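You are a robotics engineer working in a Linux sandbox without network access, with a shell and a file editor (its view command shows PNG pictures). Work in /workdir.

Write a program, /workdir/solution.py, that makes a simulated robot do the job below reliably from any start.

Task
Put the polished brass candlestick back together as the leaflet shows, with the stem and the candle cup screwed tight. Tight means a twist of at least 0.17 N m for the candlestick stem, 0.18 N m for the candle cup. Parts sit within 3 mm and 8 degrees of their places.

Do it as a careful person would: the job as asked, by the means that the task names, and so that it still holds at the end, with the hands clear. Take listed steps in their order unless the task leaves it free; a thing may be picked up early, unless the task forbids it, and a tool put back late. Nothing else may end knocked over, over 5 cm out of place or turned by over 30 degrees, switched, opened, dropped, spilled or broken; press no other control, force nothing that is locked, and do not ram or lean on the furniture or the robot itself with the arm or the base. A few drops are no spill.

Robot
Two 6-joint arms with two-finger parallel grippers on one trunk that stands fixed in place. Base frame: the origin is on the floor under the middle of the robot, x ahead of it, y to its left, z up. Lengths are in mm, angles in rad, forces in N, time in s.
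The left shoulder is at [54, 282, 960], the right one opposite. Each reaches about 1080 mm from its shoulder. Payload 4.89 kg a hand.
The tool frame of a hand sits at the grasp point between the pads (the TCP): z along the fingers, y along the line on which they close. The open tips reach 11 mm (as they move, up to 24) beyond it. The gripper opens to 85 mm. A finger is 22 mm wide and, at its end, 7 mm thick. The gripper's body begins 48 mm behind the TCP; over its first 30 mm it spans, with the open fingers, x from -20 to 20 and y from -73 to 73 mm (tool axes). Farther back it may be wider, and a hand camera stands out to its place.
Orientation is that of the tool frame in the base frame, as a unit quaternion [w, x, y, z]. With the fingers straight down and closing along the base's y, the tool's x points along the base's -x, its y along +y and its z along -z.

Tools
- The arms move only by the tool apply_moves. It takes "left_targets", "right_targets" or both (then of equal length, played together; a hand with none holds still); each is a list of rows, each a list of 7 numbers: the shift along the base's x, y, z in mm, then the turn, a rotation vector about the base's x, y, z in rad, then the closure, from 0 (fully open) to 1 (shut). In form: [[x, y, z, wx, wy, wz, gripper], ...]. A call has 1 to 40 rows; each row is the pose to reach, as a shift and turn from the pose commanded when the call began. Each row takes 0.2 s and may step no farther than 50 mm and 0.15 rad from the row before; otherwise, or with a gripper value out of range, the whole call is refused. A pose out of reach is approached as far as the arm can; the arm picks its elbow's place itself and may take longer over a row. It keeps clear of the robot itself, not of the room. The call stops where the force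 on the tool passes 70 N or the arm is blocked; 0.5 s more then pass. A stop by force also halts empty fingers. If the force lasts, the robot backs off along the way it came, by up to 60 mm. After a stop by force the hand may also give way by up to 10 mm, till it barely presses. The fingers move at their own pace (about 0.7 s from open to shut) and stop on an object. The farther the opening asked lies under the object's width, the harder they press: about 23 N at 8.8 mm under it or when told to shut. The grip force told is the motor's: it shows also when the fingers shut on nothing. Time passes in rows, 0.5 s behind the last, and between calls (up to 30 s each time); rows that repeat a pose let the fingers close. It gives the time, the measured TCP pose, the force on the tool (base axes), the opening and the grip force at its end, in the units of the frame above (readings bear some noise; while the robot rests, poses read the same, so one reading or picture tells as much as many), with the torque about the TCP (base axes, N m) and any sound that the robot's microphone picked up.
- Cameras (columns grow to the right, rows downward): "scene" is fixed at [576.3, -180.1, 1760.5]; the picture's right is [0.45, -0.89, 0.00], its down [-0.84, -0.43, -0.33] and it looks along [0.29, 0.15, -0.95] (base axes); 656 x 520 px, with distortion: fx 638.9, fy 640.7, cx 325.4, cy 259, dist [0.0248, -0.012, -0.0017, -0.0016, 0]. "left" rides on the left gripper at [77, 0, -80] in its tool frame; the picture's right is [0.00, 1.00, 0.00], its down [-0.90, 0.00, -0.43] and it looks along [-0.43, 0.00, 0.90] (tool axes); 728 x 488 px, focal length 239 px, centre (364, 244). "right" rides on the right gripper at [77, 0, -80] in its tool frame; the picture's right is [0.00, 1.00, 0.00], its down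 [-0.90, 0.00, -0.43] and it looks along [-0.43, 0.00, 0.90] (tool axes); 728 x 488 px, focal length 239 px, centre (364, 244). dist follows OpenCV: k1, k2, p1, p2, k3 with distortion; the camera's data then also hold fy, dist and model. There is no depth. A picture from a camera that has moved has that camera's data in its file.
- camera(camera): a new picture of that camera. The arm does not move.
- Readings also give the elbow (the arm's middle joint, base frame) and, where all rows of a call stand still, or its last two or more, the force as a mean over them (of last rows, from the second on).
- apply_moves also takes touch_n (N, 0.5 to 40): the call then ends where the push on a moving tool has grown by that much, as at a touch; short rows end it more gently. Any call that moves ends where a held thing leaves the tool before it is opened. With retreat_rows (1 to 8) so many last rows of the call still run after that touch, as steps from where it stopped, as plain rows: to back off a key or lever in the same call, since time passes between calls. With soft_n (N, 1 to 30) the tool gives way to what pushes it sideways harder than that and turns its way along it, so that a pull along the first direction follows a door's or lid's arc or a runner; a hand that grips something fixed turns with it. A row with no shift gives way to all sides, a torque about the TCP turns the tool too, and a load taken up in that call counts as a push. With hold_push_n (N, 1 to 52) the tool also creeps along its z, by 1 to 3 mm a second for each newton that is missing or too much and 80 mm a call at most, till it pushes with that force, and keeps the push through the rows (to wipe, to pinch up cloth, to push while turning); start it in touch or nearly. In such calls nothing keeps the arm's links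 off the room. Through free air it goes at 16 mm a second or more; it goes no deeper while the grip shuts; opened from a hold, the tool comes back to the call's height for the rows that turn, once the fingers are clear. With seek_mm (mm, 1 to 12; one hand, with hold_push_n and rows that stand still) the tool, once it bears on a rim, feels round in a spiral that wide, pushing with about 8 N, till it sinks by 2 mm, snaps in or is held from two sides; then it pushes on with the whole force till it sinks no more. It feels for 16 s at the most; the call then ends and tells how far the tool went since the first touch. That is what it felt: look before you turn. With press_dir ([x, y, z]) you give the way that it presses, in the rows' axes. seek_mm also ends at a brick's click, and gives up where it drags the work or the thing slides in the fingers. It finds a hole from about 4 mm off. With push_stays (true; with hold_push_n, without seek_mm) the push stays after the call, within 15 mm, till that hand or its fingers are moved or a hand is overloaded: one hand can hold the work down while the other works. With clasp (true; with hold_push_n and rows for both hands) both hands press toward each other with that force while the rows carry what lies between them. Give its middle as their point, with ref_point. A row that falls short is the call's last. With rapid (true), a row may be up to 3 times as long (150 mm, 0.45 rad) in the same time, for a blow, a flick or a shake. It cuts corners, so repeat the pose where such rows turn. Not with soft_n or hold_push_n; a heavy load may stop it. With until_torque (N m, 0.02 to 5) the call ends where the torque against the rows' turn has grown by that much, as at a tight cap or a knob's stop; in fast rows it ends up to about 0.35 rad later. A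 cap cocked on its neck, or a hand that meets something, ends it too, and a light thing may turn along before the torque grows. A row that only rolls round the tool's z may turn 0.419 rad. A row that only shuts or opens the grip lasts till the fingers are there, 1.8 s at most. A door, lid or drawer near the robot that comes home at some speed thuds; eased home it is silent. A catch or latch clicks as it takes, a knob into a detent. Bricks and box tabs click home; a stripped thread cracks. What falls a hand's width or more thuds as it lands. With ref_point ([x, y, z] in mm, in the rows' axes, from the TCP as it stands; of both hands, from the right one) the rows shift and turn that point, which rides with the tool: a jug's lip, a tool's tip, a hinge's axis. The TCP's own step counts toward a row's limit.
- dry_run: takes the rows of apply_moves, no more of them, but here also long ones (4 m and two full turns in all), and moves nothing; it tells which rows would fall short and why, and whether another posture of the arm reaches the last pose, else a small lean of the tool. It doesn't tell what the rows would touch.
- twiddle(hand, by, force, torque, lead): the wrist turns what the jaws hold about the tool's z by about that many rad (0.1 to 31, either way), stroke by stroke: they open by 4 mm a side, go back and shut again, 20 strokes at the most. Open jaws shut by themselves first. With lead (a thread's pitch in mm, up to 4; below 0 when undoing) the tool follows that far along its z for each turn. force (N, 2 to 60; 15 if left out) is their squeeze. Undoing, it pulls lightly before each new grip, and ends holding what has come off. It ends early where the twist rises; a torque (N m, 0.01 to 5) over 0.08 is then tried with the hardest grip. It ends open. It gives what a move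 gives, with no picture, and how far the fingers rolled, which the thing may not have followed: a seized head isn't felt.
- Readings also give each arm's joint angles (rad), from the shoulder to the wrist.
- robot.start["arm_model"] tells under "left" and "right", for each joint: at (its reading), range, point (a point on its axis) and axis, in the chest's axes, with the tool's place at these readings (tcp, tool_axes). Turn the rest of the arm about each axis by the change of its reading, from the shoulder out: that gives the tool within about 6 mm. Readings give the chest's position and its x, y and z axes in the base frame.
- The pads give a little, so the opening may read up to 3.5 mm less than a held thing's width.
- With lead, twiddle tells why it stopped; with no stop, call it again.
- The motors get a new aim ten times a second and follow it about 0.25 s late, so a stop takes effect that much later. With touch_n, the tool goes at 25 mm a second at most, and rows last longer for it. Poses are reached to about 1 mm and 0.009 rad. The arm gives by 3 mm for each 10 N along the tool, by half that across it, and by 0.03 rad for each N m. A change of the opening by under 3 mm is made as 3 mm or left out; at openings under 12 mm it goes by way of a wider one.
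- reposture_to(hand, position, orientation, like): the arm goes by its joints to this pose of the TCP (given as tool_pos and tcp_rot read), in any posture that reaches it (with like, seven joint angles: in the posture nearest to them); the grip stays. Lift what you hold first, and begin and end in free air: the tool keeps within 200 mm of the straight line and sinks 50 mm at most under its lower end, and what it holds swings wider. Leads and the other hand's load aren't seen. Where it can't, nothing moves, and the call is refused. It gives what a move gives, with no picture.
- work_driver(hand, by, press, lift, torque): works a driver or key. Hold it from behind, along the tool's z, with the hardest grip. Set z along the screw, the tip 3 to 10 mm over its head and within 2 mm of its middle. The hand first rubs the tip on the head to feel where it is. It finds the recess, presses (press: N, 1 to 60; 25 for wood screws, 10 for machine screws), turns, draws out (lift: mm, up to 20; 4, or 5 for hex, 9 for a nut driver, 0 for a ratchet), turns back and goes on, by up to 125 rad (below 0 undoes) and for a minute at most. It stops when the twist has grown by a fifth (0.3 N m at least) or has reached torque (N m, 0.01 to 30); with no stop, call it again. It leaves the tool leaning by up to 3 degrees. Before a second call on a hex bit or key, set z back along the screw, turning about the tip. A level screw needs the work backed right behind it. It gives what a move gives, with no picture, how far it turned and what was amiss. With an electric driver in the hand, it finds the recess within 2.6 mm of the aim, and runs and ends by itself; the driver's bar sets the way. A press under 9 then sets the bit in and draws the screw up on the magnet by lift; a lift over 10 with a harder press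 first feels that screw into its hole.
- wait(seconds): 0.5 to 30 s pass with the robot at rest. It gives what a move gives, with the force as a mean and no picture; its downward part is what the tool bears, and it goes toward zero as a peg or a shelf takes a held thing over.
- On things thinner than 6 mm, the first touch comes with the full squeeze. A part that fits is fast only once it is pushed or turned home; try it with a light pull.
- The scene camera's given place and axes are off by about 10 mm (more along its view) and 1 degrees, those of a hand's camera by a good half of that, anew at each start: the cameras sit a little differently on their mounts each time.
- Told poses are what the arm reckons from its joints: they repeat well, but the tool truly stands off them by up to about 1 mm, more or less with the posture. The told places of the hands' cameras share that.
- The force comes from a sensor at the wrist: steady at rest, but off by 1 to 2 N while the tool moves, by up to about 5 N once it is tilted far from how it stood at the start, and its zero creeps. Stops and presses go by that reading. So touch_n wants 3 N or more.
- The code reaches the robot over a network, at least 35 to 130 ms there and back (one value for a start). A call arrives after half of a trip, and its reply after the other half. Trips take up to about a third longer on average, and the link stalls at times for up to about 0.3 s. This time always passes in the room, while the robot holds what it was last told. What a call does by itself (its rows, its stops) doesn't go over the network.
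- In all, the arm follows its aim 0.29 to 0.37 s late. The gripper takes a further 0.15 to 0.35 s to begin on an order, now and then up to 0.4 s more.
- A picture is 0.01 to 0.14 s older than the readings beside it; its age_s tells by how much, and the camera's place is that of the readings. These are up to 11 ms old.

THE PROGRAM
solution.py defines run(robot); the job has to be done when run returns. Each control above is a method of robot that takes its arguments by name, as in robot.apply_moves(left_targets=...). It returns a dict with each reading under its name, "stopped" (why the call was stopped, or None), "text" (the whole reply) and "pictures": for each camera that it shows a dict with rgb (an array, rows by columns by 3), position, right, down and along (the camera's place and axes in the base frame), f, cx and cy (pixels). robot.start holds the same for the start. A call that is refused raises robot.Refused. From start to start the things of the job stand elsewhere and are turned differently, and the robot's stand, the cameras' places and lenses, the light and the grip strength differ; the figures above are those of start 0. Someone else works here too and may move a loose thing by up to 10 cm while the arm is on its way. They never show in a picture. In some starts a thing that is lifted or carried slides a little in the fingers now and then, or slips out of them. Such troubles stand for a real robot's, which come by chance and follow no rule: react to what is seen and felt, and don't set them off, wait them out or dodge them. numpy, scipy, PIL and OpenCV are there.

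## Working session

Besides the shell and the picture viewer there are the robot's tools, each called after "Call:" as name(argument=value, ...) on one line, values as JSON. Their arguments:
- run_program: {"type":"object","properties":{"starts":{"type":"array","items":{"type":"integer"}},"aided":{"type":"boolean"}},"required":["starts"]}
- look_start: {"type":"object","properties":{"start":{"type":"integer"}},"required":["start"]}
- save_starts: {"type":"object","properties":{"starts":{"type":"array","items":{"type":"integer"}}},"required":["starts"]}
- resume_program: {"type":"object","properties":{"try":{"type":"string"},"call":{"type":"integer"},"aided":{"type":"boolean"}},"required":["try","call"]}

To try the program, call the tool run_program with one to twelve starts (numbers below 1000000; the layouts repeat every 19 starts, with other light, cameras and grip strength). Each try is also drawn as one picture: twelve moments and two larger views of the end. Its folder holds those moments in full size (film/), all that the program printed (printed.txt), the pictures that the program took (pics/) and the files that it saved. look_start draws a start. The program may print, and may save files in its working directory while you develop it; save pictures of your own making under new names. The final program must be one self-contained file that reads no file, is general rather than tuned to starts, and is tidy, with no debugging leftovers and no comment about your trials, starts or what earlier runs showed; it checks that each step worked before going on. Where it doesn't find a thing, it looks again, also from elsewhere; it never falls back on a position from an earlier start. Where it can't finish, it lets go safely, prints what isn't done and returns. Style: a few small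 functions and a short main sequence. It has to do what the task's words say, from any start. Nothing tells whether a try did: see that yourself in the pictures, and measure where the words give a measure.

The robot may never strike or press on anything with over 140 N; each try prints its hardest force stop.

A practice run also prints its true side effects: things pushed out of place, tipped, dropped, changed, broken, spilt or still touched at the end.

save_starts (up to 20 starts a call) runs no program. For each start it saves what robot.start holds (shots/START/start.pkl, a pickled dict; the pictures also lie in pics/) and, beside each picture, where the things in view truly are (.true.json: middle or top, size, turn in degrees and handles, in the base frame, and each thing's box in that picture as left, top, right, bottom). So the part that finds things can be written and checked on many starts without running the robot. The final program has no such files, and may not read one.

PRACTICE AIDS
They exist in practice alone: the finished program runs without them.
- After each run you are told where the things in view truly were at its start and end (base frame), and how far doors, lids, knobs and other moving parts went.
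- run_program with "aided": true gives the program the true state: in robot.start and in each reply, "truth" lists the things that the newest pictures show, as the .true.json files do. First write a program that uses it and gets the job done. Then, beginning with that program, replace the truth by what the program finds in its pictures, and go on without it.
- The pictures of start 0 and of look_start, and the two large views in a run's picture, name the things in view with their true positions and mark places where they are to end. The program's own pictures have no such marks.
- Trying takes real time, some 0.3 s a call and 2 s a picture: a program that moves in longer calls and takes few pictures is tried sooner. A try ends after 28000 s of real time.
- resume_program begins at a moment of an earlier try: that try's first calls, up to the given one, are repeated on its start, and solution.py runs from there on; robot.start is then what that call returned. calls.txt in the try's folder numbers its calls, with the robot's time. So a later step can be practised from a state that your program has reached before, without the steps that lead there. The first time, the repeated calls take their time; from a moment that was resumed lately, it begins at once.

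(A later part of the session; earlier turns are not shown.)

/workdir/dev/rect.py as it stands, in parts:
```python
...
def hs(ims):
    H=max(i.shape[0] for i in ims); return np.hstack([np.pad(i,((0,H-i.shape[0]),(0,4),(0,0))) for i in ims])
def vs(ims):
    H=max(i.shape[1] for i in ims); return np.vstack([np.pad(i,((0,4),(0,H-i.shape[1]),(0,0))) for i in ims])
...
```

View /workdir/tmp/m1.png

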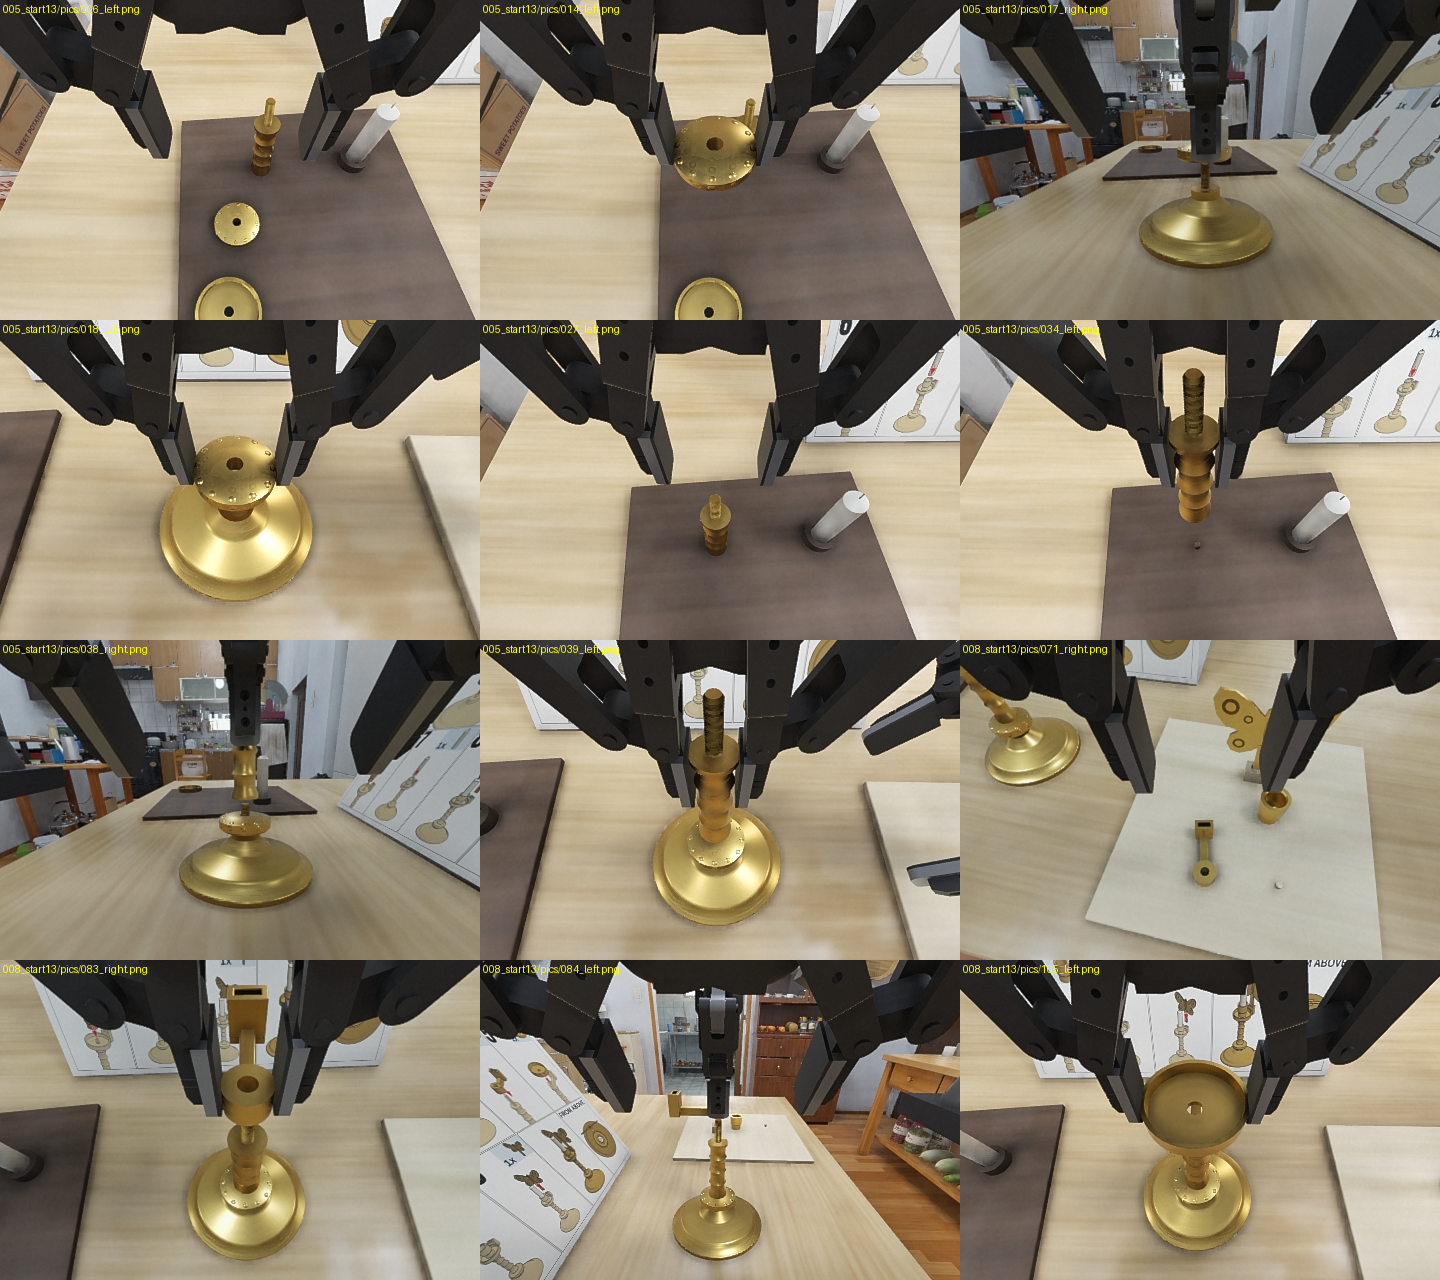

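View /workdir/tmp/m2.png

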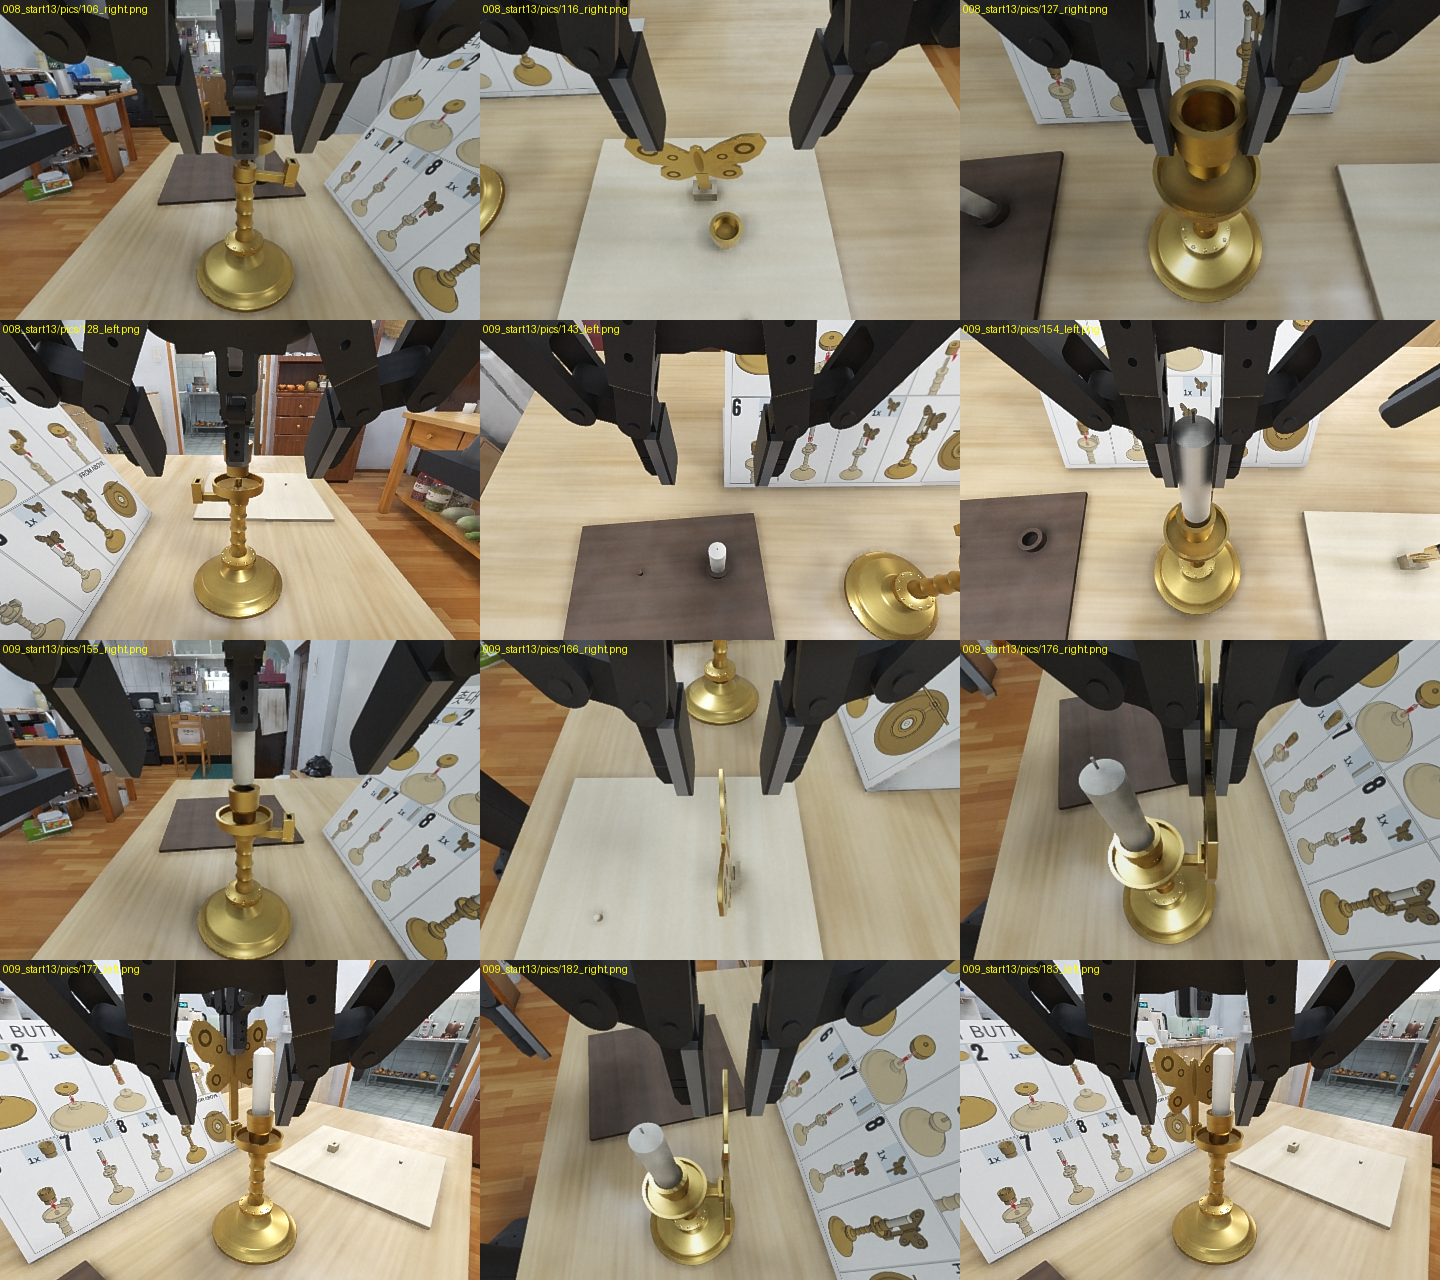

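```bash
cd /workdir; python - <<'E'
import pickle
L=pickle.load(open('runs/004_start12/log.pkl','rb'))
l=L[8]
print({k:v for k,v in l['pic'].items() if k!='rgb'}); print(l['state']); print(l['truth'])
s=pickle.load(open('shots/3/start.pkl','rb'))
print(s.keys()); print(s['arm_model']['left'])
E
cat runs/009_start13/solution.py | sed -n '62,200p'
```

```text
{'position': array([777.6, -88.1, 957.1]), 'right': array([-9.e-04,  1.e+00,  8.e-04]), 'down': array([9.934e-01, 8.000e-04, 1.152e-01]), 'along': array([ 1.152e-01,  8.000e-04, -9.934e-01]), 'f': 238.7, 'cx': 364.0, 'cy': 244.0, 'age_s': 0.026}
{'stopped': None, 'time_s': 25.7, 'left_tool_pos': [635.3, 307.0, 1005.6], 'left_tcp_rot': [0.0, 0.0, 1.0, 0.0], 'left_wrist_force': [0.0, -0.1, -0.1], 'left_moment': [0.01, 0.0, 0.02], 'left_grip_width': 85.1, 'left_finger_force': 0.0, 'left_joint angles': [-0.037, 0.236, 0.0, 1.662, 1.897, 1.571, -0.037], 'left_elbow': [159.9, 417.0, 1372.9], 'right_tool_pos': [825.0, -87.8, 856.0], 'right_tcp_rot': [-0.163, 0.0, 0.987, 0.0], 'right_wrist_force': [-1.2, -0.5, 0.7], 'right_moment': [0.07, -0.18, -0.02], 'right_grip_width': 85.1, 'right_finger_force': 0.0, 'right_joint angles': [0.227, 1.344, 0.0, 0.07, 1.094, 1.497, 0.215], 'right_elbow': [462.2, -320.0, 1056.0], 'right hand out of reach, approached as far as the arm can': 'row 8 (row 8: joint 3 at its end (1 is at the shoulder); short by 26.0 mm and 0.017 rad)', "right joints allow a turn about the tool's z of": [2.793, -3.142], 'chest position': [0.2, -0.0, 959.9], 'chest axes': [[1.0, 0.0001, 0.0001], [-0.0001, 1.0, 0.0], [-0.0001, 0.0, 1.0]]}
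[{'name': 'candlestick foot', 'centre': [811.0, -67.0, 771.0], 'size': [124.0, 124.0, 62.0], 'yaw': 146.0, 'tilt': 0, 'foot_top_z': [740.0, 802.0]}, {'name': 'lotus collar', 'centre': [692.0, 250.0, 754.0], 'size': [46.0, 44.0, 12.0], 'yaw': 151.0, 'tilt': 0, 'foot_top_z': [748.0, 760.0]}, {'name': 'screen bracket', 'centre': [675.0, -386.0, 760.0], 'size': [23.0, 63.0, 24.0], 'yaw': -100.0, 'tilt': 0, 'foot_top_z': [748.0, 772.0]}, {'name': 'drip pan', 'centre': [808.0, 353.0, 753.0], 'size': [58.0, 57.0, 11.0], 'yaw': 47.0, 'tilt': 0, 'foot_top_z': [748.0, 759.0]}, {'name': 'altar candle', 'centre': [808.0, 155.0, 790.0], 'size': [20.0, 20.0, 85.0], 'yaw': -95.0, 'tilt': 0, 'foot_top_z': [748.0, 833.0]}, {'name': 'butterfly screen', 'centre': [804.0, -357.0, 804.0], 'size': [106.0, 4.0, 113.0], 'yaw': -99.0, 'tilt': 4, 'foot_top_z': [748.0, 861.0]}, {'name': 'candlestick stem', 'centre': [818.0, 264.0, 799.0], 'size': [24.0, 24.0, 102.0], 'yaw': -95.0, 'tilt': 0, 'foot_top_z': [748.0, 850.0]}, {'name': 'candle cup', 'centre': [721.0, -326.0, 765.0], 'size': [31.0, 31.0, 34.0], 'yaw': -150.0, 'tilt': 0, 'foot_top_z': [748.0, 782.0]}, {'name': 'candlestick leaflet', 'centre': [1073.0, -199.0, 873.0], 'size': [420.0, 193.0, 265.0], 'yaw': -86.0, 'tilt': 0, 'foot_top_z': [740.0, 1005.0]}, {'name': 'second candlestick board', 'centre': [748.0, -348.0, 753.0], 'size': [270.0, 285.0, 26.0], 'yaw': -99.0, 'tilt': 0, 'foot_top_z': [740.0, 766.0]}, {'name': 'first candlestick board', 'centre': [755.0, 230.0, 750.0], 'size': [270.0, 285.0, 20.0], 'yaw': -95.0, 'tilt': 0, 'foot_top_z': [740.0, 760.0]}]
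dict_keys(['stopped', 'text', 'time_s', 'left_tool_pos', 'left_tcp_rot', 'left_wrist_force', 'left_moment', 'left_grip_width', 'left_finger_force', 'left_joint angles', 'left_elbow', 'right_tool_pos', 'right_tcp_rot', 'right_wrist_force', 'right_moment', 'right_grip_width', 'right_finger_force', 'right_joint angles', 'right_elbow', 'chest position', 'chest axes', 'pictures', 'arm_model'])
{'at': [-0.11362, -0.03997, 0.0, 1.86401, 1.82422, 1.57115, -0.11327], 'range': [[-2.96706, 2.96706], [-1.65806, 1.95477], [0.0, 0.0], [0.03491, 2.86234], [-1.15192, 4.76475], [-2.96706, 2.96706], [-3.05433, 3.05433]], 'point': [[60.0, 420.0, 0.0], [75.6, 282.9, 0.0], [75.6, 282.9, 0.0], [43.9, 411.1, 424.7], [421.0, 454.1, 326.5], [435.4, 328.0, 326.5], [534.7, 339.3, 226.5]], 'axis': [[0.0, 0.0, -1.0], [-0.1134, 0.9936, 0.0], [0.0, 0.0, 0.0], [-0.1134, 0.9936, 0.0], [0.1134, -0.9936, 0.0], [0.9936, 0.1134, 0.0002], [-0.0001, -0.0003, 1.0]], 'slides': [False, False, False, False, False, False, False], 'tcp': [534.8, 339.4, 84.4], 'tool_axes': [[-1.0, -0.0003, -0.0001], [-0.0003, 1.0, 0.0003], [0.0001, 0.0003, -1.0]]}
    t=b.T(name); c=np.array(t['centre'][:2])+off
    b.go(h,[*c,z],ori(yaw),step=15)
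    b.grip(h,close); tt(b,name)
    b.rel(h,[0,0,30],n=3,rest=1)
    b.go(h,[*c,up],ori(yaw)); b.look(h,'held '+name); tt(b,name)
def run(robot):
    b=R(robot); b.g['right']=1-45/85
    f=np.array(b.T('foot')['centre'][:2])
    print(b.r['right_joint angles'])
    b.r=robot.twiddle(hand='right',by=31,force=15,torque=0.26,lead=1.25); b.show('right','twiddle'); tt(b,'cup','pan','bracket','stem','foot')
    print(b.r['right_joint angles'])
    b.rel('right',[0,0,60],n=3); b.look('right','cup on'); b.go('right',[650,-300,1000],ori(0),g=0)
    b.quiet=True
    pick(b,'left','altar',748+70,20,up=1000)
    b.go('left',[*f,1020],ori(0)); 
    b.go('right',[f[0],f[1]-130,980],ori(90,35))
    b.quiet=False
    b.go('left',[*f,919+5+70],ori(0)); b.look('left','over');b.look('right','over'); tt(b,'altar')
    b.rel('left',[0,0,-30],n=15,touch_n=5); tt(b,'altar'); b.look('right','on')
    b.rel('left',[0,0,0],rest=8,hold_push_n=10); tt(b,'altar'); 
    b.rel('left',[0,0,3],rest=1); 
    b.grip('left',45); b.rel('left',[0,0,70],n=3); b.look('left','candle on'); tt(b,'altar')
    b.quiet=True
    b.go('left',[650,250,1000],ori(0)); b.go('right',[650,-300,1000],ori(0)); 
    t=b.T('butterfly'); a=t['yaw']+180
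    c=np.array(t['centre'][:2])+np.array([-np.sin(np.radians(t['yaw'])),np.cos(np.radians(t['yaw']))])*(-2)
    b.go('right',[*c,930],ori(a),g=1-30/85); b.look('right','screen')
    b.quiet=False
    b.go('right',[*c,748+103],ori(a),step=15); b.grip('right',0); tt(b,'butterfly')
    b.rel('right',[0,0,40],n=4); b.go('right',[*c,1030]); b.look('right','held screen'); tt(b,'butterfly','bracket')
    t=b.T('bracket'); a=np.radians(t['yaw']+90); s=f+45.5*np.array([np.cos(a),np.sin(a)])
    b.go('right',[*s,1030],ori(t['yaw']+180)); 
    b.go('left',[f[0]-70,f[1]+120,980],ori(-50,35))
    b.go('right',[*s,891+5+103]); b.look('right','over');b.look('left','over'); tt(b,'butterfly')
    b.rel('right',[0,0,-30],n=15,touch_n=5); tt(b,'butterfly','bracket'); b.look('left','on')
    b.grip('right',16); tt(b,'butterfly','altar'); b.rel('right',[0,0,60],n=3); b.look('right','done'); b.look('left','done'); tt(b,'butterfly','bracket','altar','cup')
    b.save()
```

```bash
cd /workdir; python - <<'E'
import pickle,cv2,numpy as np
L=pickle.load(open('runs/004_start12/log.pkl','rb'))
im=L[0]['pic']['rgb']
g=(255*(im/255.)**0.55).astype(np.uint8)
g=cv2.resize(g[270:,364:],None,fx=4,fy=4,interpolation=cv2.INTER_CUBIC)
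for x in range(370,728,10):
    cv2.line(g,(int((x-364+.5)*4),0),(int((x-364+.5)*4),6 if x%50 else 14),(255,0,0),1)
    if x%50==0: cv2.putText(g,str(x),(int((x-364)*4)-14,28),0,.5,(255,0,0),1)
for y in range(270,488,10):
    cv2.line(g,(0,int((y-270+.5)*4)),(6 if y%50 else 14,int((y-270+.5)*4)),(255,0,0),1)
    if y%50==0: cv2.putText(g,str(y),(16,int((y-270)*4)+6),0,.5,(255,0,0),1)
cv2.imwrite('tmp/g.png',g[...,::-1])
E
```

```text
(no output)
```

View /workdir/tmp/g.png

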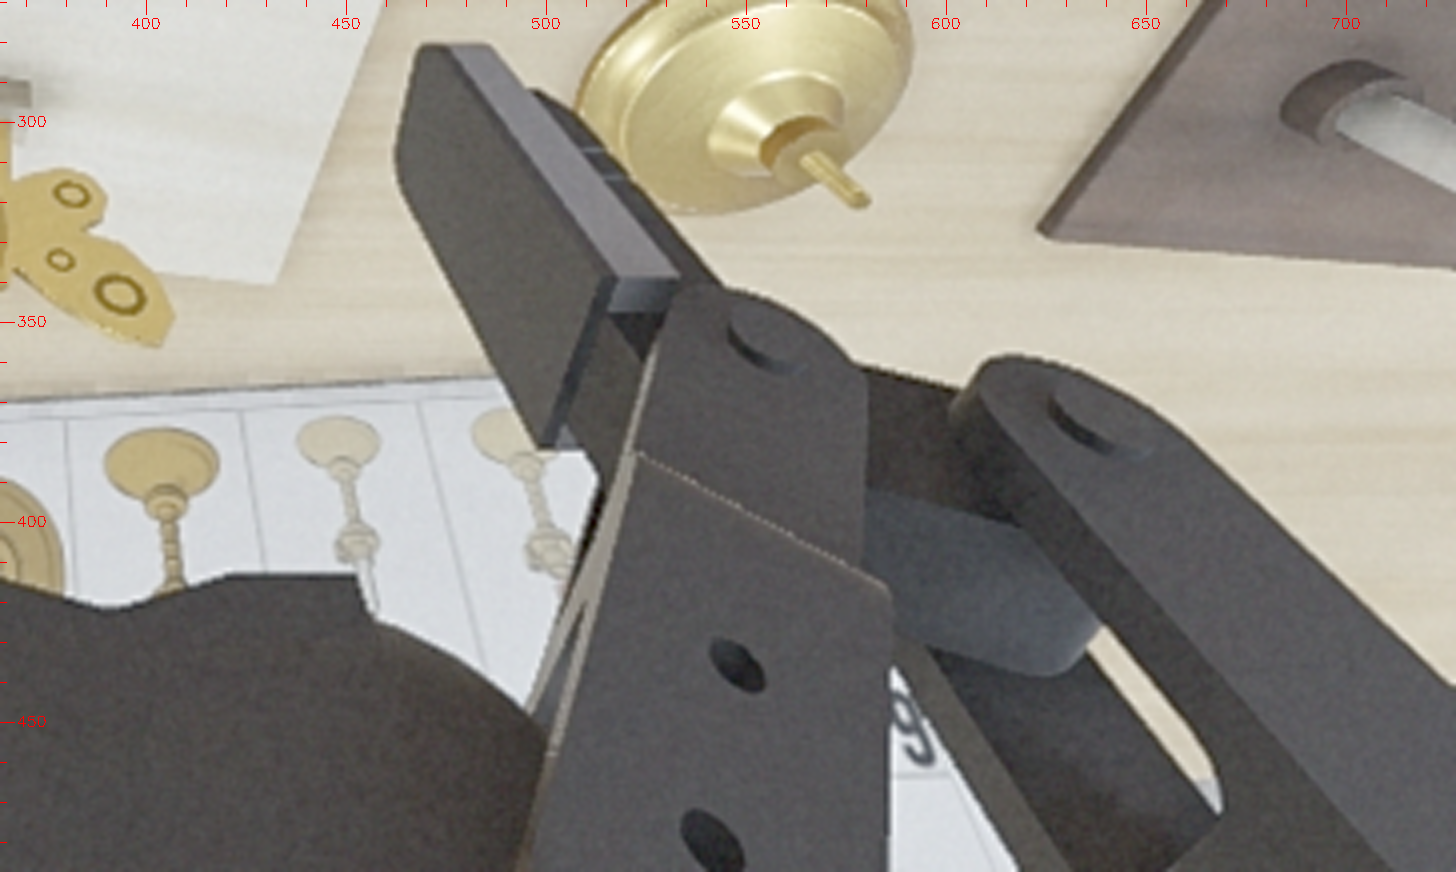

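```bash
cd /workdir; mkdir -p src; cat > src/a_shapes.py <<'E'
import cv2
import numpy as np
from scipy.spatial.transform import Rotation

inv, norm = np.linalg.inv, np.linalg.norm


# ---------------------------------------------------------------- geometry

def frame(position=(0, 0, 0), turn=(0, 0, 0)):
    """A pose as a 4 x 4 matrix, from a position and a rotation vector."""
    pose = np.eye(4)
    pose[:3, :3], pose[:3, 3] = Rotation.from_rotvec(turn).as_matrix(), position
    return pose


def carry(pose, points):
    return points @ pose[:3, :3].T + pose[:3, 3]


def turn_of(pose):
    return Rotation.from_matrix(pose[:3, :3]).as_rotvec()


def unit(vectors):
    return vectors / (norm(vectors, axis=-1, keepdims=True) + 1e-9)


def between(a, b, gap):
    """Points spread from a to b, about gap apart."""
    count = int(norm(np.subtract(b, a)) / gap) + 1
    return np.add(a, np.multiply.outer((np.arange(count) + 0.5) / count, np.subtract(b, a)))


class Solid:
    """An anticlockwise outline, spun round z or, given a span, drawn out along the last of its axes."""

    def __init__(self, outline, span=None, axes=(0, 1, 2)):
        self.outline, self.span, self.axes = np.array(outline, float), span, list(axes)
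        self.corner = self.outline.min(0) - 30
        mask = np.zeros((4 * (np.ptp(self.outline, axis=0) + 60)).astype(int)[::-1], np.uint8)
        cv2.fillPoly(mask, [np.int32(64 * (self.outline - self.corner))], 1, shift=4)
        self.field = (cv2.distanceTransform(1 - mask, cv2.DIST_L2, 5) - cv2.distanceTransform(mask, cv2.DIST_L2, 5)) / 4
        ends = span or np.arange(4) * np.pi / 2
        hull = np.concatenate([self.place(self.outline, np.full(len(self.outline), end)) for end in ends])
        self.middle = (hull.min(0) + hull.max(0)) / 2
        self.radius = norm(hull - self.middle, axis=1).max() + 0.5

    def place(self, flat, third):
        """Points or directions of the outline's plane in space, at a depth or at an angle round z."""
        u, v, third = np.broadcast_arrays(flat[..., 0], flat[..., 1], third)
        if self.span:
            return np.stack([u, v, third], -1)[..., np.argsort(self.axes)]
        return np.stack([u * np.cos(third), u * np.sin(third), v], -1)

    def distance(self, points):
        """Roughly how far points lie outside; below zero within."""
        u, v, depth = np.moveaxis(points[..., self.axes], -1, 0)
        if not self.span:
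            u, v = np.hypot(u, v), depth
        rows, columns = self.field.shape
        flat = self.field[np.clip(4 * (v - self.corner[1]) + 0.5, 0, rows - 1).astype(int),
                          np.clip(4 * (u - self.corner[0]) + 0.5, 0, columns - 1).astype(int)]
        return np.maximum(flat, np.maximum(self.span[0] - depth, depth - self.span[1])) if self.span else flat

    def seams(self):
        """Samples along the edges between facets: point, direction and the two facets' normals."""
        found = []
        following = np.roll(self.outline, -1, 0)
        along = unit(following - self.outline)
        normals = along[:, ::-1] * [1, -1]
        for a, b, step, normal, before in zip(self.outline, following, along, normals, np.roll(normals, 1, 0)):
            side = between(a, b, 1.5)
            if self.span:
                up = self.place(np.zeros(2), 1)
                found.append((self.place(a, between(*self.span, 1.5)), up, self.place(before, 0), self.place(normal, 0)))
                found += [(self.place(side, end), self.place(step, 0), self.place(normal, 0), sign * up)
                          for end, sign in zip(self.span, (-1, 1))]
                continue
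            if a[0] > 0:
                ring = between(0, 2 * np.pi, min(1.5 / a[0], 0.25))
                found.append((self.place(a, ring), self.place(np.array([1, 0]), ring + np.pi / 2),
                              self.place(before, ring), self.place(normal, ring)))
            if max(a[0], b[0]) > 0:
                ring = np.arange(40)[:, None] * np.pi / 20
                found.append((self.place(side, ring), self.place(step, ring),
                              self.place(normal, ring - np.pi / 40), self.place(normal, ring + np.pi / 40)))
        return np.concatenate([np.stack(np.broadcast_arrays(*seam), -2).reshape(-1, 4, 3) for seam in found])


def box(x, y, z):
    return Solid([(x[0], y[0]), (x[1], y[0]), (x[1], y[1]), (x[0], y[1])], z)


def mirrored(half):
    return list(half) + [(-u, v) for u, v in half[::-1] if u]


def first_hit(bodies, eye, points):
    """How far from the eye the line through each point first meets one of the (solids, pose) bodies."""
    hit = np.full(len(points), np.inf)
    for solids, pose in bodies:
        start, rays = carry(inv(pose), eye), unit(points - eye) @ pose[:3, :3]
        for solid in solids:
            nearest = rays @ (solid.middle - start)
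            chord = solid.radius ** 2 - norm(solid.middle - start) ** 2 + nearest ** 2
            near = np.flatnonzero((chord > 0) & (nearest > 0))
            reach = nearest[near, None] + np.sqrt(chord[near, None]) * np.linspace(-1, 1, 60)
            inside = solid.distance(start + reach[..., None] * rays[near, None]) < 0
            hit[near] = np.minimum(hit[near], np.where(inside, reach, np.inf).min(1))
    return hit
E
cat > dev/ld.py <<'E'
import glob,sys
def load(pattern='/workdir/src/*.py'):
    g={'__name__':'sol'}
    for f in sorted(glob.glob(pattern)): exec(compile(open(f).read(),f,'exec'),g)
    return g
E
cat dev/rect.py
```

```text
from cal0 import *
L=pickle.load(open('../runs/004_start12/log.pkl','rb')); D=pickle.load(open('cal12.pkl','rb'))
def proj(p,d,X):
    c,M=corr(p,d); q=(X-c)@M
    return np.stack([p['f']*q[...,0]/q[...,2]+p['cx']-.5,p['f']*q[...,1]/q[...,2]+p['cy']-.5],-1)
def rect(l,o,ex,ey,xr,yr,s,grid=10):
    xs=np.arange(xr[0]*s,xr[1]*s)/s; ys=np.arange(yr[1]*s,yr[0]*s,-1)/s
    X=o+xs[None,:,None]*ex+ys[:,None,None]*ey
    uv=proj(l['pic'],D[l['cam']],X).astype(np.float32)
    im=cv2.remap(l['pic']['rgb'],uv[...,0],uv[...,1],cv2.INTER_CUBIC)[...,::-1].copy()
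    ov=im.copy()
    for x in range(int(np.ceil(xr[0]/grid))*grid,xr[1],grid):
        cv2.line(ov,(int((x-xr[0])*s),0),(int((x-xr[0])*s),im.shape[0]),(255,0,0),1); cv2.putText(im,str(x),(int((x-xr[0])*s),12),0,.4,(0,0,255))
    for y in range(int(np.ceil(yr[0]/grid))*grid,yr[1],grid):
        cv2.line(ov,(0,int((yr[1]-y)*s)),(im.shape[1],int((yr[1]-y)*s)),(255,0,0),1); cv2.putText(im,str(y),(0,int((yr[1]-y)*s)),0,.4,(0,0,255))
    return cv2.addWeighted(im,.75,ov,.25,0)
def tr(l,n): return [t for t in l['truth'] if t['name']==n][0]
def side(n,k,xr,yr,s,tag=None):
    l=[l for l in L if l['tag']==(tag or n)][k]; t=tr(l,n); o=np.array([*t['centre'][:2],t['foot_top_z'][0]])
    v=o-corr(l['pic'],D[l['cam']])[0]; v[2]=0; v/=np.linalg.norm(v)
    return rect(l,o,np.array([v[1],-v[0],0]),np.array([0,0,1.]),xr,yr,s)
def hs(ims):
    H=max(i.shape[0] for i in ims); return np.hstack([np.pad(i,((0,H-i.shape[0]),(0,4),(0,0))) for i in ims])
def vs(ims):
    H=max(i.shape[1] for i in ims); return np.vstack([np.pad(i,((0,4),(0,H-i.shape[1]),(0,0))) for i in ims])
if __name__=='__main__':
    a=hs([side('candlestick foot',4,(-70,70),(-25,75),7),side('candlestick stem',2,(-20,20),(-15,110),7),side('altar candle',2,(-22,22),(-15,95),7),side('candle cup',4,(-20,20),(-15,55),9)])
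    l=[l for l in L if l['tag']=='butterfly screen'][1]; t=tr(l,'butterfly screen'); y=np.radians(t['yaw'])
    ex=np.array([np.cos(y),np.sin(y),0]); n=np.array([-ex[1],ex[0],0]); ez=np.array([0,0,1])*np.cos(.07)-n*np.sin(.07)
    bf=rect(l,np.array(t['centre'])-56.5*ez-n*1.5,ex,ez,(-58,58),(-5,118),5)
    b=hs([bf,side('drip pan',4,(-32,32),(-20,35),9),side('candle cup',1,(-20,20),(-20,55),8),side('lotus collar',4,(-26,26),(-20,35),9,'lotus collar') ])
    cv2.imwrite('/tmp/a.png',vs([a,b]))
```

```bash
cd /workdir; cat > tmp/side.py <<'E'
import sys,os; sys.path.insert(0,'/workdir/dev'); os.chdir('/workdir/dev')
from rect import *
a=hs([side('candlestick foot',4,(-70,70),(-25,75),8,),side('candlestick stem',2,(-20,20),(-15,110),7)])
b=hs([side('altar candle',2,(-22,22),(-15,95),6),side('candle cup',4,(-20,20),(-15,55),8),side('drip pan',4,(-32,32),(-20,35),7),side('lotus collar',4,(-26,26),(-20,35),8,'lotus collar')])
cv2.imwrite('/workdir/tmp/a.png',vs([a,b]))
E
python tmp/side.py
```

```text
(no output)
```

View /workdir/tmp/a.png

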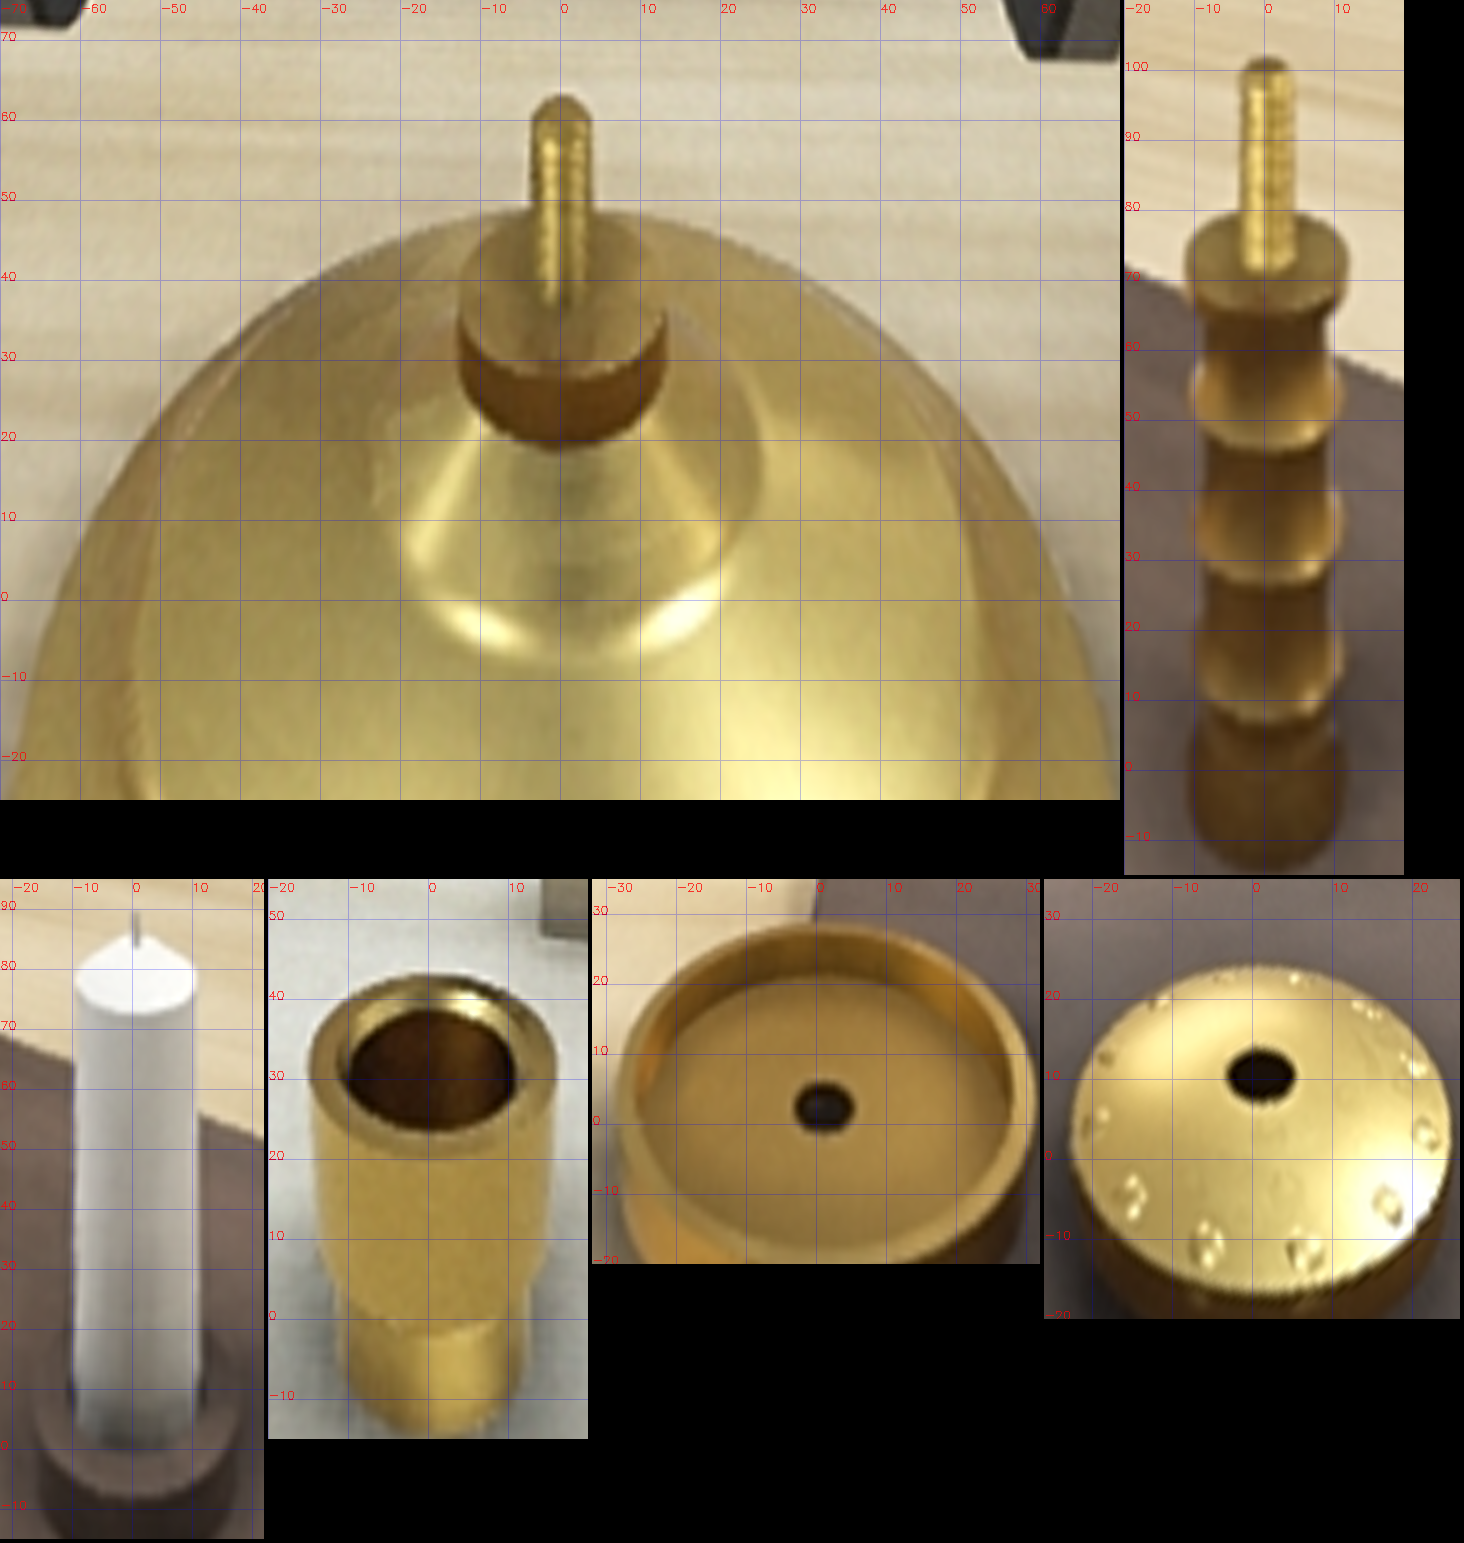

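```bash
cd /workdir; cat > src/b_parts.py <<'E'


# ---------------------------------------------------------------- the parts and the gripper

class Part:
    """A rigid thing. Its origin is the middle of its underside, its z points up as it is to stand."""

    def __init__(self, name, solids, colour="brass"):
        self.name, self.solids, self.colour = name, solids, colour
        self.points, self.along, self.left, self.right = np.concatenate([s.seams() for s in solids]).swapaxes(0, 1)
        self.sharp = (self.left * self.right).sum(1) < 0.88
        self.middle = (self.points.min(0) + self.points.max(0)) / 2


NODES = [corner for z in (18.5, 37.5, 56.5) for corner in ((9, z - 3), (11, z), (9, z + 3))]
WING = [(6, 0), (6, 50), (14, 44), (25, 39), (34, 42), (38, 52), (35, 66), (28, 70), (41, 75), (50, 88), (53, 103),
        (47, 113), (34, 113), (18, 103), (6, 90), (5, 98), (0, 101)]
FOOT = Part("foot", [Solid([(0, 0), (62, 0), (62, 3), (55, 6), (52, 10), (24, 21), (13, 30), (13, 40), (4, 40), (4, 60), (2.5, 62), (0, 62)])])
COLLAR = Part("collar", [Solid([(4.4, 0), (20, 0), (23, 7), (13, 11), (4.4, 12)])])
STEM = Part("stem", [Solid([(0, 0), (11.5, 0), (11.5, 3), (9, 8), *NODES, (9, 68), (12, 71), (12, 75), (4, 75), (4, 100), (2.5, 102), (0, 102)])])
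BRACKET = Part("bracket", [Solid([(4.4, 0), (11.3, 0), (11.3, 13.5), (4.4, 13.5)]), box((10, 41), (-4, 4), (0, 10)),
                           Solid([(40.5, -9.5), (51.5, -9.5), (51.5, 9.5), (40.5, 9.5)], (0, 24))])
PAN = Part("pan", [Solid([(4.4, 0), (27, 0), (29, 11), (26.5, 11), (25.5, 4), (4.4, 4)])])
CUP = Part("cup", [Solid([(0, 0), (11.5, 0), (11.5, 11), (14.5, 14), (15.5, 34), (12.3, 34), (10.7, 32), (10.7, 14), (0, 14)])])
CANDLE = Part("candle", [Solid([(0, 0), (10, 0), (10, 80), (1, 85), (0, 85)])], colour="wax")
SCREEN = Part("screen", [Solid(mirrored(WING), (-1.5, 1.5), (1, 2, 0))])


def tip_of(width):
    """How far the finger tips reach beyond the TCP at an opening."""
    return np.sqrt(57.15 ** 2 - (width / 2 - 4.9) ** 2) - 32


def gripper(width):
    """The fingers, their links, the gripper's body and its camera, in the tool frame."""
    y, z = width / 2, tip_of(width)
    pad = [(y, z), (y, z - 38), (y + 16, z - 38), (y + 13, z - 12), (y + 7.5, z)]
    links = [(y + 1, z - 40), (6, -92), (66, -100), (68, -88), (y + 33, z - 47), (y + 12, z - 36)]
    fingers = [Solid(np.multiply(outline, (side, 1)), (-half, half), (1, 2, 0))
               for side in (1, -1) for outline, half in ((pad, 11), (links, 19.5))]
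    return fingers + [box((-38, 38), (-40, 40), (-150, -52)), box((38, 110), (-28, 28), (-130, -85))]
E
cat > src/c_vision.py <<'E'


# ---------------------------------------------------------------- fitting a part to pictures

class View:
    """A picture with its camera's pose and the grippers that may hide something in it."""

    def __init__(self, picture, pose, hands=()):
        self.pose, self.hands, self.size = pose, hands, np.array(picture["rgb"].shape[1::-1])
        self.focal, self.centre = picture["f"], np.array([picture["cx"], picture["cy"]]) - 0.5
        rgb = cv2.GaussianBlur(picture["rgb"].astype(np.float32), (0, 0), 0.6)
        red, green, blue = np.moveaxis(np.log(rgb + 8), -1, 0)
        brass = np.clip((green - blue - 0.25) / 0.3, 0, 1)
        wax = np.clip((0.22 - abs(red - blue)) / 0.1, 0, 1) * np.clip((green - 4.3) / 0.5, 0, 1)
        self.layers = {"brass": np.dstack([rgb, brass]), "wax": np.dstack([rgb, wax]), "black": np.dstack([rgb, 5.5 - green])}

    def project(self, points):
        seen = (points - self.pose[:3, 3]) @ self.pose[:3, :3]
        return self.centre + self.focal * seen[..., :2] / np.maximum(seen[..., 2:], 1)

    def read(self, colour, pixels):
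        """Red, green, blue and the likeness to a colour at an array of pixels."""
        return cv2.remap(self.layers[colour], pixels.astype(np.float32), None, cv2.INTER_LINEAR)


class Edges:
    """The edges of a part that one view should show: points on the part, and their normals in the picture."""

    def __init__(self, part, pose, view, others=()):
        self.view, self.colour, eye = view, part.colour, view.pose[:3, 3]
        sight = carry(inv(pose), eye) - part.points
        left, right = (sight * part.left).sum(1) > 0, (sight * part.right).sum(1) > 0
        index = np.flatnonzero((left != right) | (left & right & part.sharp))
        points = carry(pose, part.points[index])
        beside = points + 0.5 * unit(part.left + part.right)[index] @ pose[:3, :3].T
        pixels, depth = view.project(points), norm(points - eye, axis=1)
        along = view.project(points + part.along[index] @ pose[:3, :3].T) - pixels
        normals = unit(along[:, ::-1] * [1, -1])
        normals *= np.sign((normals * (view.project(beside) - pixels)).sum(1, keepdims=True) + 1e-9)
        hit = first_hit([(part.solids, pose), *others], eye, beside)
        seen = (np.minimum(hit, first_hit(view.hands, eye, beside)) > depth - 1) & (abs(pixels - view.centre) < view.size / 2 - 4).all(1)
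        self.points, self.normals = part.points[index][seen], normals[seen]
        self.length, self.outer = np.minimum(1.5 * norm(along[seen], axis=1), 3), np.isinf(hit[seen])

    def contrast(self, pixels, gap):
        """How sharply the picture changes across the edges, were they at these pixels, and how well that suits the part."""
        inner, outer = (self.view.read(self.colour, pixels + side * gap * self.normals) for side in (-1, 1))
        step = inner - outer
        change = norm(step[..., :3], axis=-1) / (norm((inner + outer)[..., :3], axis=-1) / 2 + 100)
        return change, change / (change + 0.08) + self.outer * np.clip(step[..., 3], -1, 1)

    def offsets(self, pixels, reach):
        """How far along its normal each edge lies from these pixels, and how far that can be trusted."""
        shifts = np.linspace(-1, 1, 21)[:, None] * (2 * reach + 1)
        change, match = self.contrast(pixels + shifts[..., None] * self.normals, 0.6)
        weight = (change * np.maximum(match, 0.01)) ** 2 * np.exp(-0.5 * (shifts / (reach + 0.5)) ** 2) + 1e-12
        weight /= weight.sum(0)
        offset = (weight * shifts).sum(0)
        blur = (weight * (shifts - offset) ** 2).sum(0)
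        return offset, self.length * (weight * np.maximum(match, 0)).sum(0) ** 2 / (0.3 + blur) / (1 + (offset / reach) ** 2) ** 2


def moved(part, pose, points, changes):
    """Points of a part after each of some changes of its pose: a shift, and a turn about its middle."""
    turns = Rotation.from_rotvec(changes[:, 3:]).as_matrix()
    middle = carry(pose, part.middle)
    return (carry(pose, points) - middle) @ turns.swapaxes(1, 2) + (middle + changes[:, :3])[:, None]


def changed(part, pose, change):
    middle = carry(pose, part.middle)
    return frame(middle + change[:3], change[3:]) @ frame(-middle) @ pose


def refine(part, pose, views, slack, others=(), reaches=(2, 1.5, 1, 0.7, 0.7)):
    """Settle a nearly right pose on the pictures' edges. slack tells how freely it may shift and turn."""
    slack, change = np.array(slack, float), np.zeros(6)
    edges = [Edges(part, pose, view, others) for view in views]
    for reach in reaches:
        system, pull = np.eye(6), -change / np.maximum(slack, 1e-9)
        for e in (e for e in edges if len(e.points)):
            pixels = e.view.project(moved(part, pose, e.points, change + np.vstack([np.zeros(6), np.diag(slack) / 100])))
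            slopes = ((pixels[1:] - pixels[0]) * e.normals).sum(-1) * 100
            offset, trust = e.offsets(pixels[0], reach)
            system += 0.1 * slopes * trust @ slopes.T
            pull += 0.1 * slopes @ (trust * offset)
        change += np.linalg.solve(system, pull) * slack
    return changed(part, pose, change)
E
cat > dev/viz.py <<'E'
import sys; sys.path.insert(0,'/workdir/dev')
from ld import load
globals().update({k:v for k,v in load().items() if k!='__name__'})
import pickle
NAMES={'candlestick foot':FOOT,'lotus collar':COLLAR,'candlestick stem':STEM,'screen bracket':BRACKET,'drip pan':PAN,'candle cup':CUP,'altar candle':CANDLE,'butterfly screen':SCREEN}
def told(p):
    M=np.array([p['right'],p['down'],p['along']]).T
    u,_,vt=np.linalg.svd(M); T=np.eye(4); T[:3,:3]=u@vt; T[:3,3]=p['position']; return T
def toolpose(s,h):
    q=s[h+'_tcp_rot']; return frame(s[h+'_tool_pos'],Rotation.from_quat([q[1],q[2],q[3],q[0]]).as_rotvec())
def truepose(t):
    p=NAMES[t['name']]; y=np.radians(t['yaw']+90)
    if p is BRACKET: return frame(t['centre'],(0,0,y))@frame((-20.2,0,-12))
    if p is SCREEN: return frame(t['centre'],(0,0,y))@frame(turn=(0,-np.radians(t['tilt']),0))@frame((0,0,-56.5))
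    return frame((*t['centre'][:2],t['foot_top_z'][0]))
def overlay(rgb,view,items,size=400,margin=8,label='',box=None,gamma=1):
    es=[(Edges(p,T,view,o),T) for p,T,o in items]
    if box is None:
        uv=np.concatenate([view.project(carry(T,p.points)) for p,T,o in items])
        c=(uv.min(0)+uv.max(0))/2; h=np.ptp(uv,axis=0).max()/2+margin
    else: c,h=np.array(box[:2],float),box[2]
    s=size/(2*h)
    M=np.array([[-s,0,size/2+s*c[0]],[0,-s,size/2+s*c[1]]])
    im=cv2.warpAffine(rgb,M,(size,size),flags=cv2.INTER_CUBIC)[...,::-1].copy()
    if gamma!=1: im=(255*(im/255.)**gamma).astype(np.uint8)
    for e,T in es:
        uv=view.project(carry(T,e.points))@M[:,:2].T+M[:,2]
        for q,o in zip(uv,e.outer): cv2.circle(im,tuple(int(x) for x in np.round(q*16)),14,(255,0,0) if o else (0,0,255),-1,cv2.LINE_AA,4)
    cv2.putText(im,label,(3,12),0,.42,(0,255,0),1)
    return im
def grid(ims,cols,out):
    ims=list(ims)+[np.zeros_like(ims[0])]*(-len(ims)%cols)
    cv2.imwrite(out,np.vstack([np.hstack(ims[i:i+cols]) for i in range(0,len(ims),cols)]))
E
cat > dev/bundle.py <<'E'
# bundle: camera corrections + part poses (+ per-view offsets) + profile vertices, on the close views of start 12
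from viz import *
import viz,time
L=pickle.load(open('/workdir/runs/004_start12/log.pkl','rb')); D=pickle.load(open('/workdir/dev/cal12.pkl','rb'))
C={h:frame(D[h][:3],D[h][3:]) for h in D}
TR={}
for l in L:
    for t in l['truth']:
        if t['name'] in NAMES: TR[t['name']]=t   # the last one seen
G=gripper(85)
if __name__=='__main__':
  ims=[]
  for n,p in NAMES.items():
    ls=[l for l in L if l['tag']==n]
    vs=[View(l['pic'],told(l['pic'])@C[l['cam']],[(G[:5],toolpose(l['state'],l['cam']))]) for l in ls]
    T0=truepose([t for t in ls[-1]['truth'] if t['name']==n][0]); t=time.time()
    T=refine(p,T0,vs,[2,2,2,.03,.03,.03*(p in(BRACKET,SCREEN))]); T=refine(p,T,vs,[2,2,2,.03,.03,.03*(p in(BRACKET,SCREEN))])
    print(n,(T[:3,3]-T0[:3,3]).round(2),np.degrees(turn_of(T@inv(T0))).round(2),time.time()-t,len(p.points))
    for l,v in list(zip(ls,vs))[-3:]: ims.append(overlay(l['pic']['rgb'],v,[(p,T,())],size=400))
  grid(ims[:12],4,'/workdir/tmp/a.png'); grid(ims[12:],4,'/workdir/tmp/b.png')
E
cd dev; python bundle.py
```

```text
candlestick foot [-0.23 -0.2  -0.16] [ 0.01 -0.38 -0.  ] 0.16731953620910645 5978
lotus collar [-0.92 -0.66  1.26] [-1.95 -1.46 -0.  ] 0.03793525695800781 1888
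candlestick stem [ 0.31 -0.32 -1.4 ] [ 0.14 -0.4  -0.  ] 0.07335329055786133 4563
screen bracket [-0.77 -0.08 -0.11] [ 1.83  1.6  -0.09] 0.052204132080078125 1636
drip pan [-0.94 -1.42 -0.98] [-0.28 -0.21  0.  ] 0.07447504997253418 2467
candle cup [-1.52 -0.6  -0.27] [-0.05  1.39  0.  ] 0.0575404167175293 2726
altar candle [-0.82 -1.09 -0.17] [-0.09 -0.02 -0.  ] 0.0367891788482666 2870
butterfly screen [ 1.98 -0.9   0.11] [-0.09 -1.85  0.03] 0.06962299346923828 777
```

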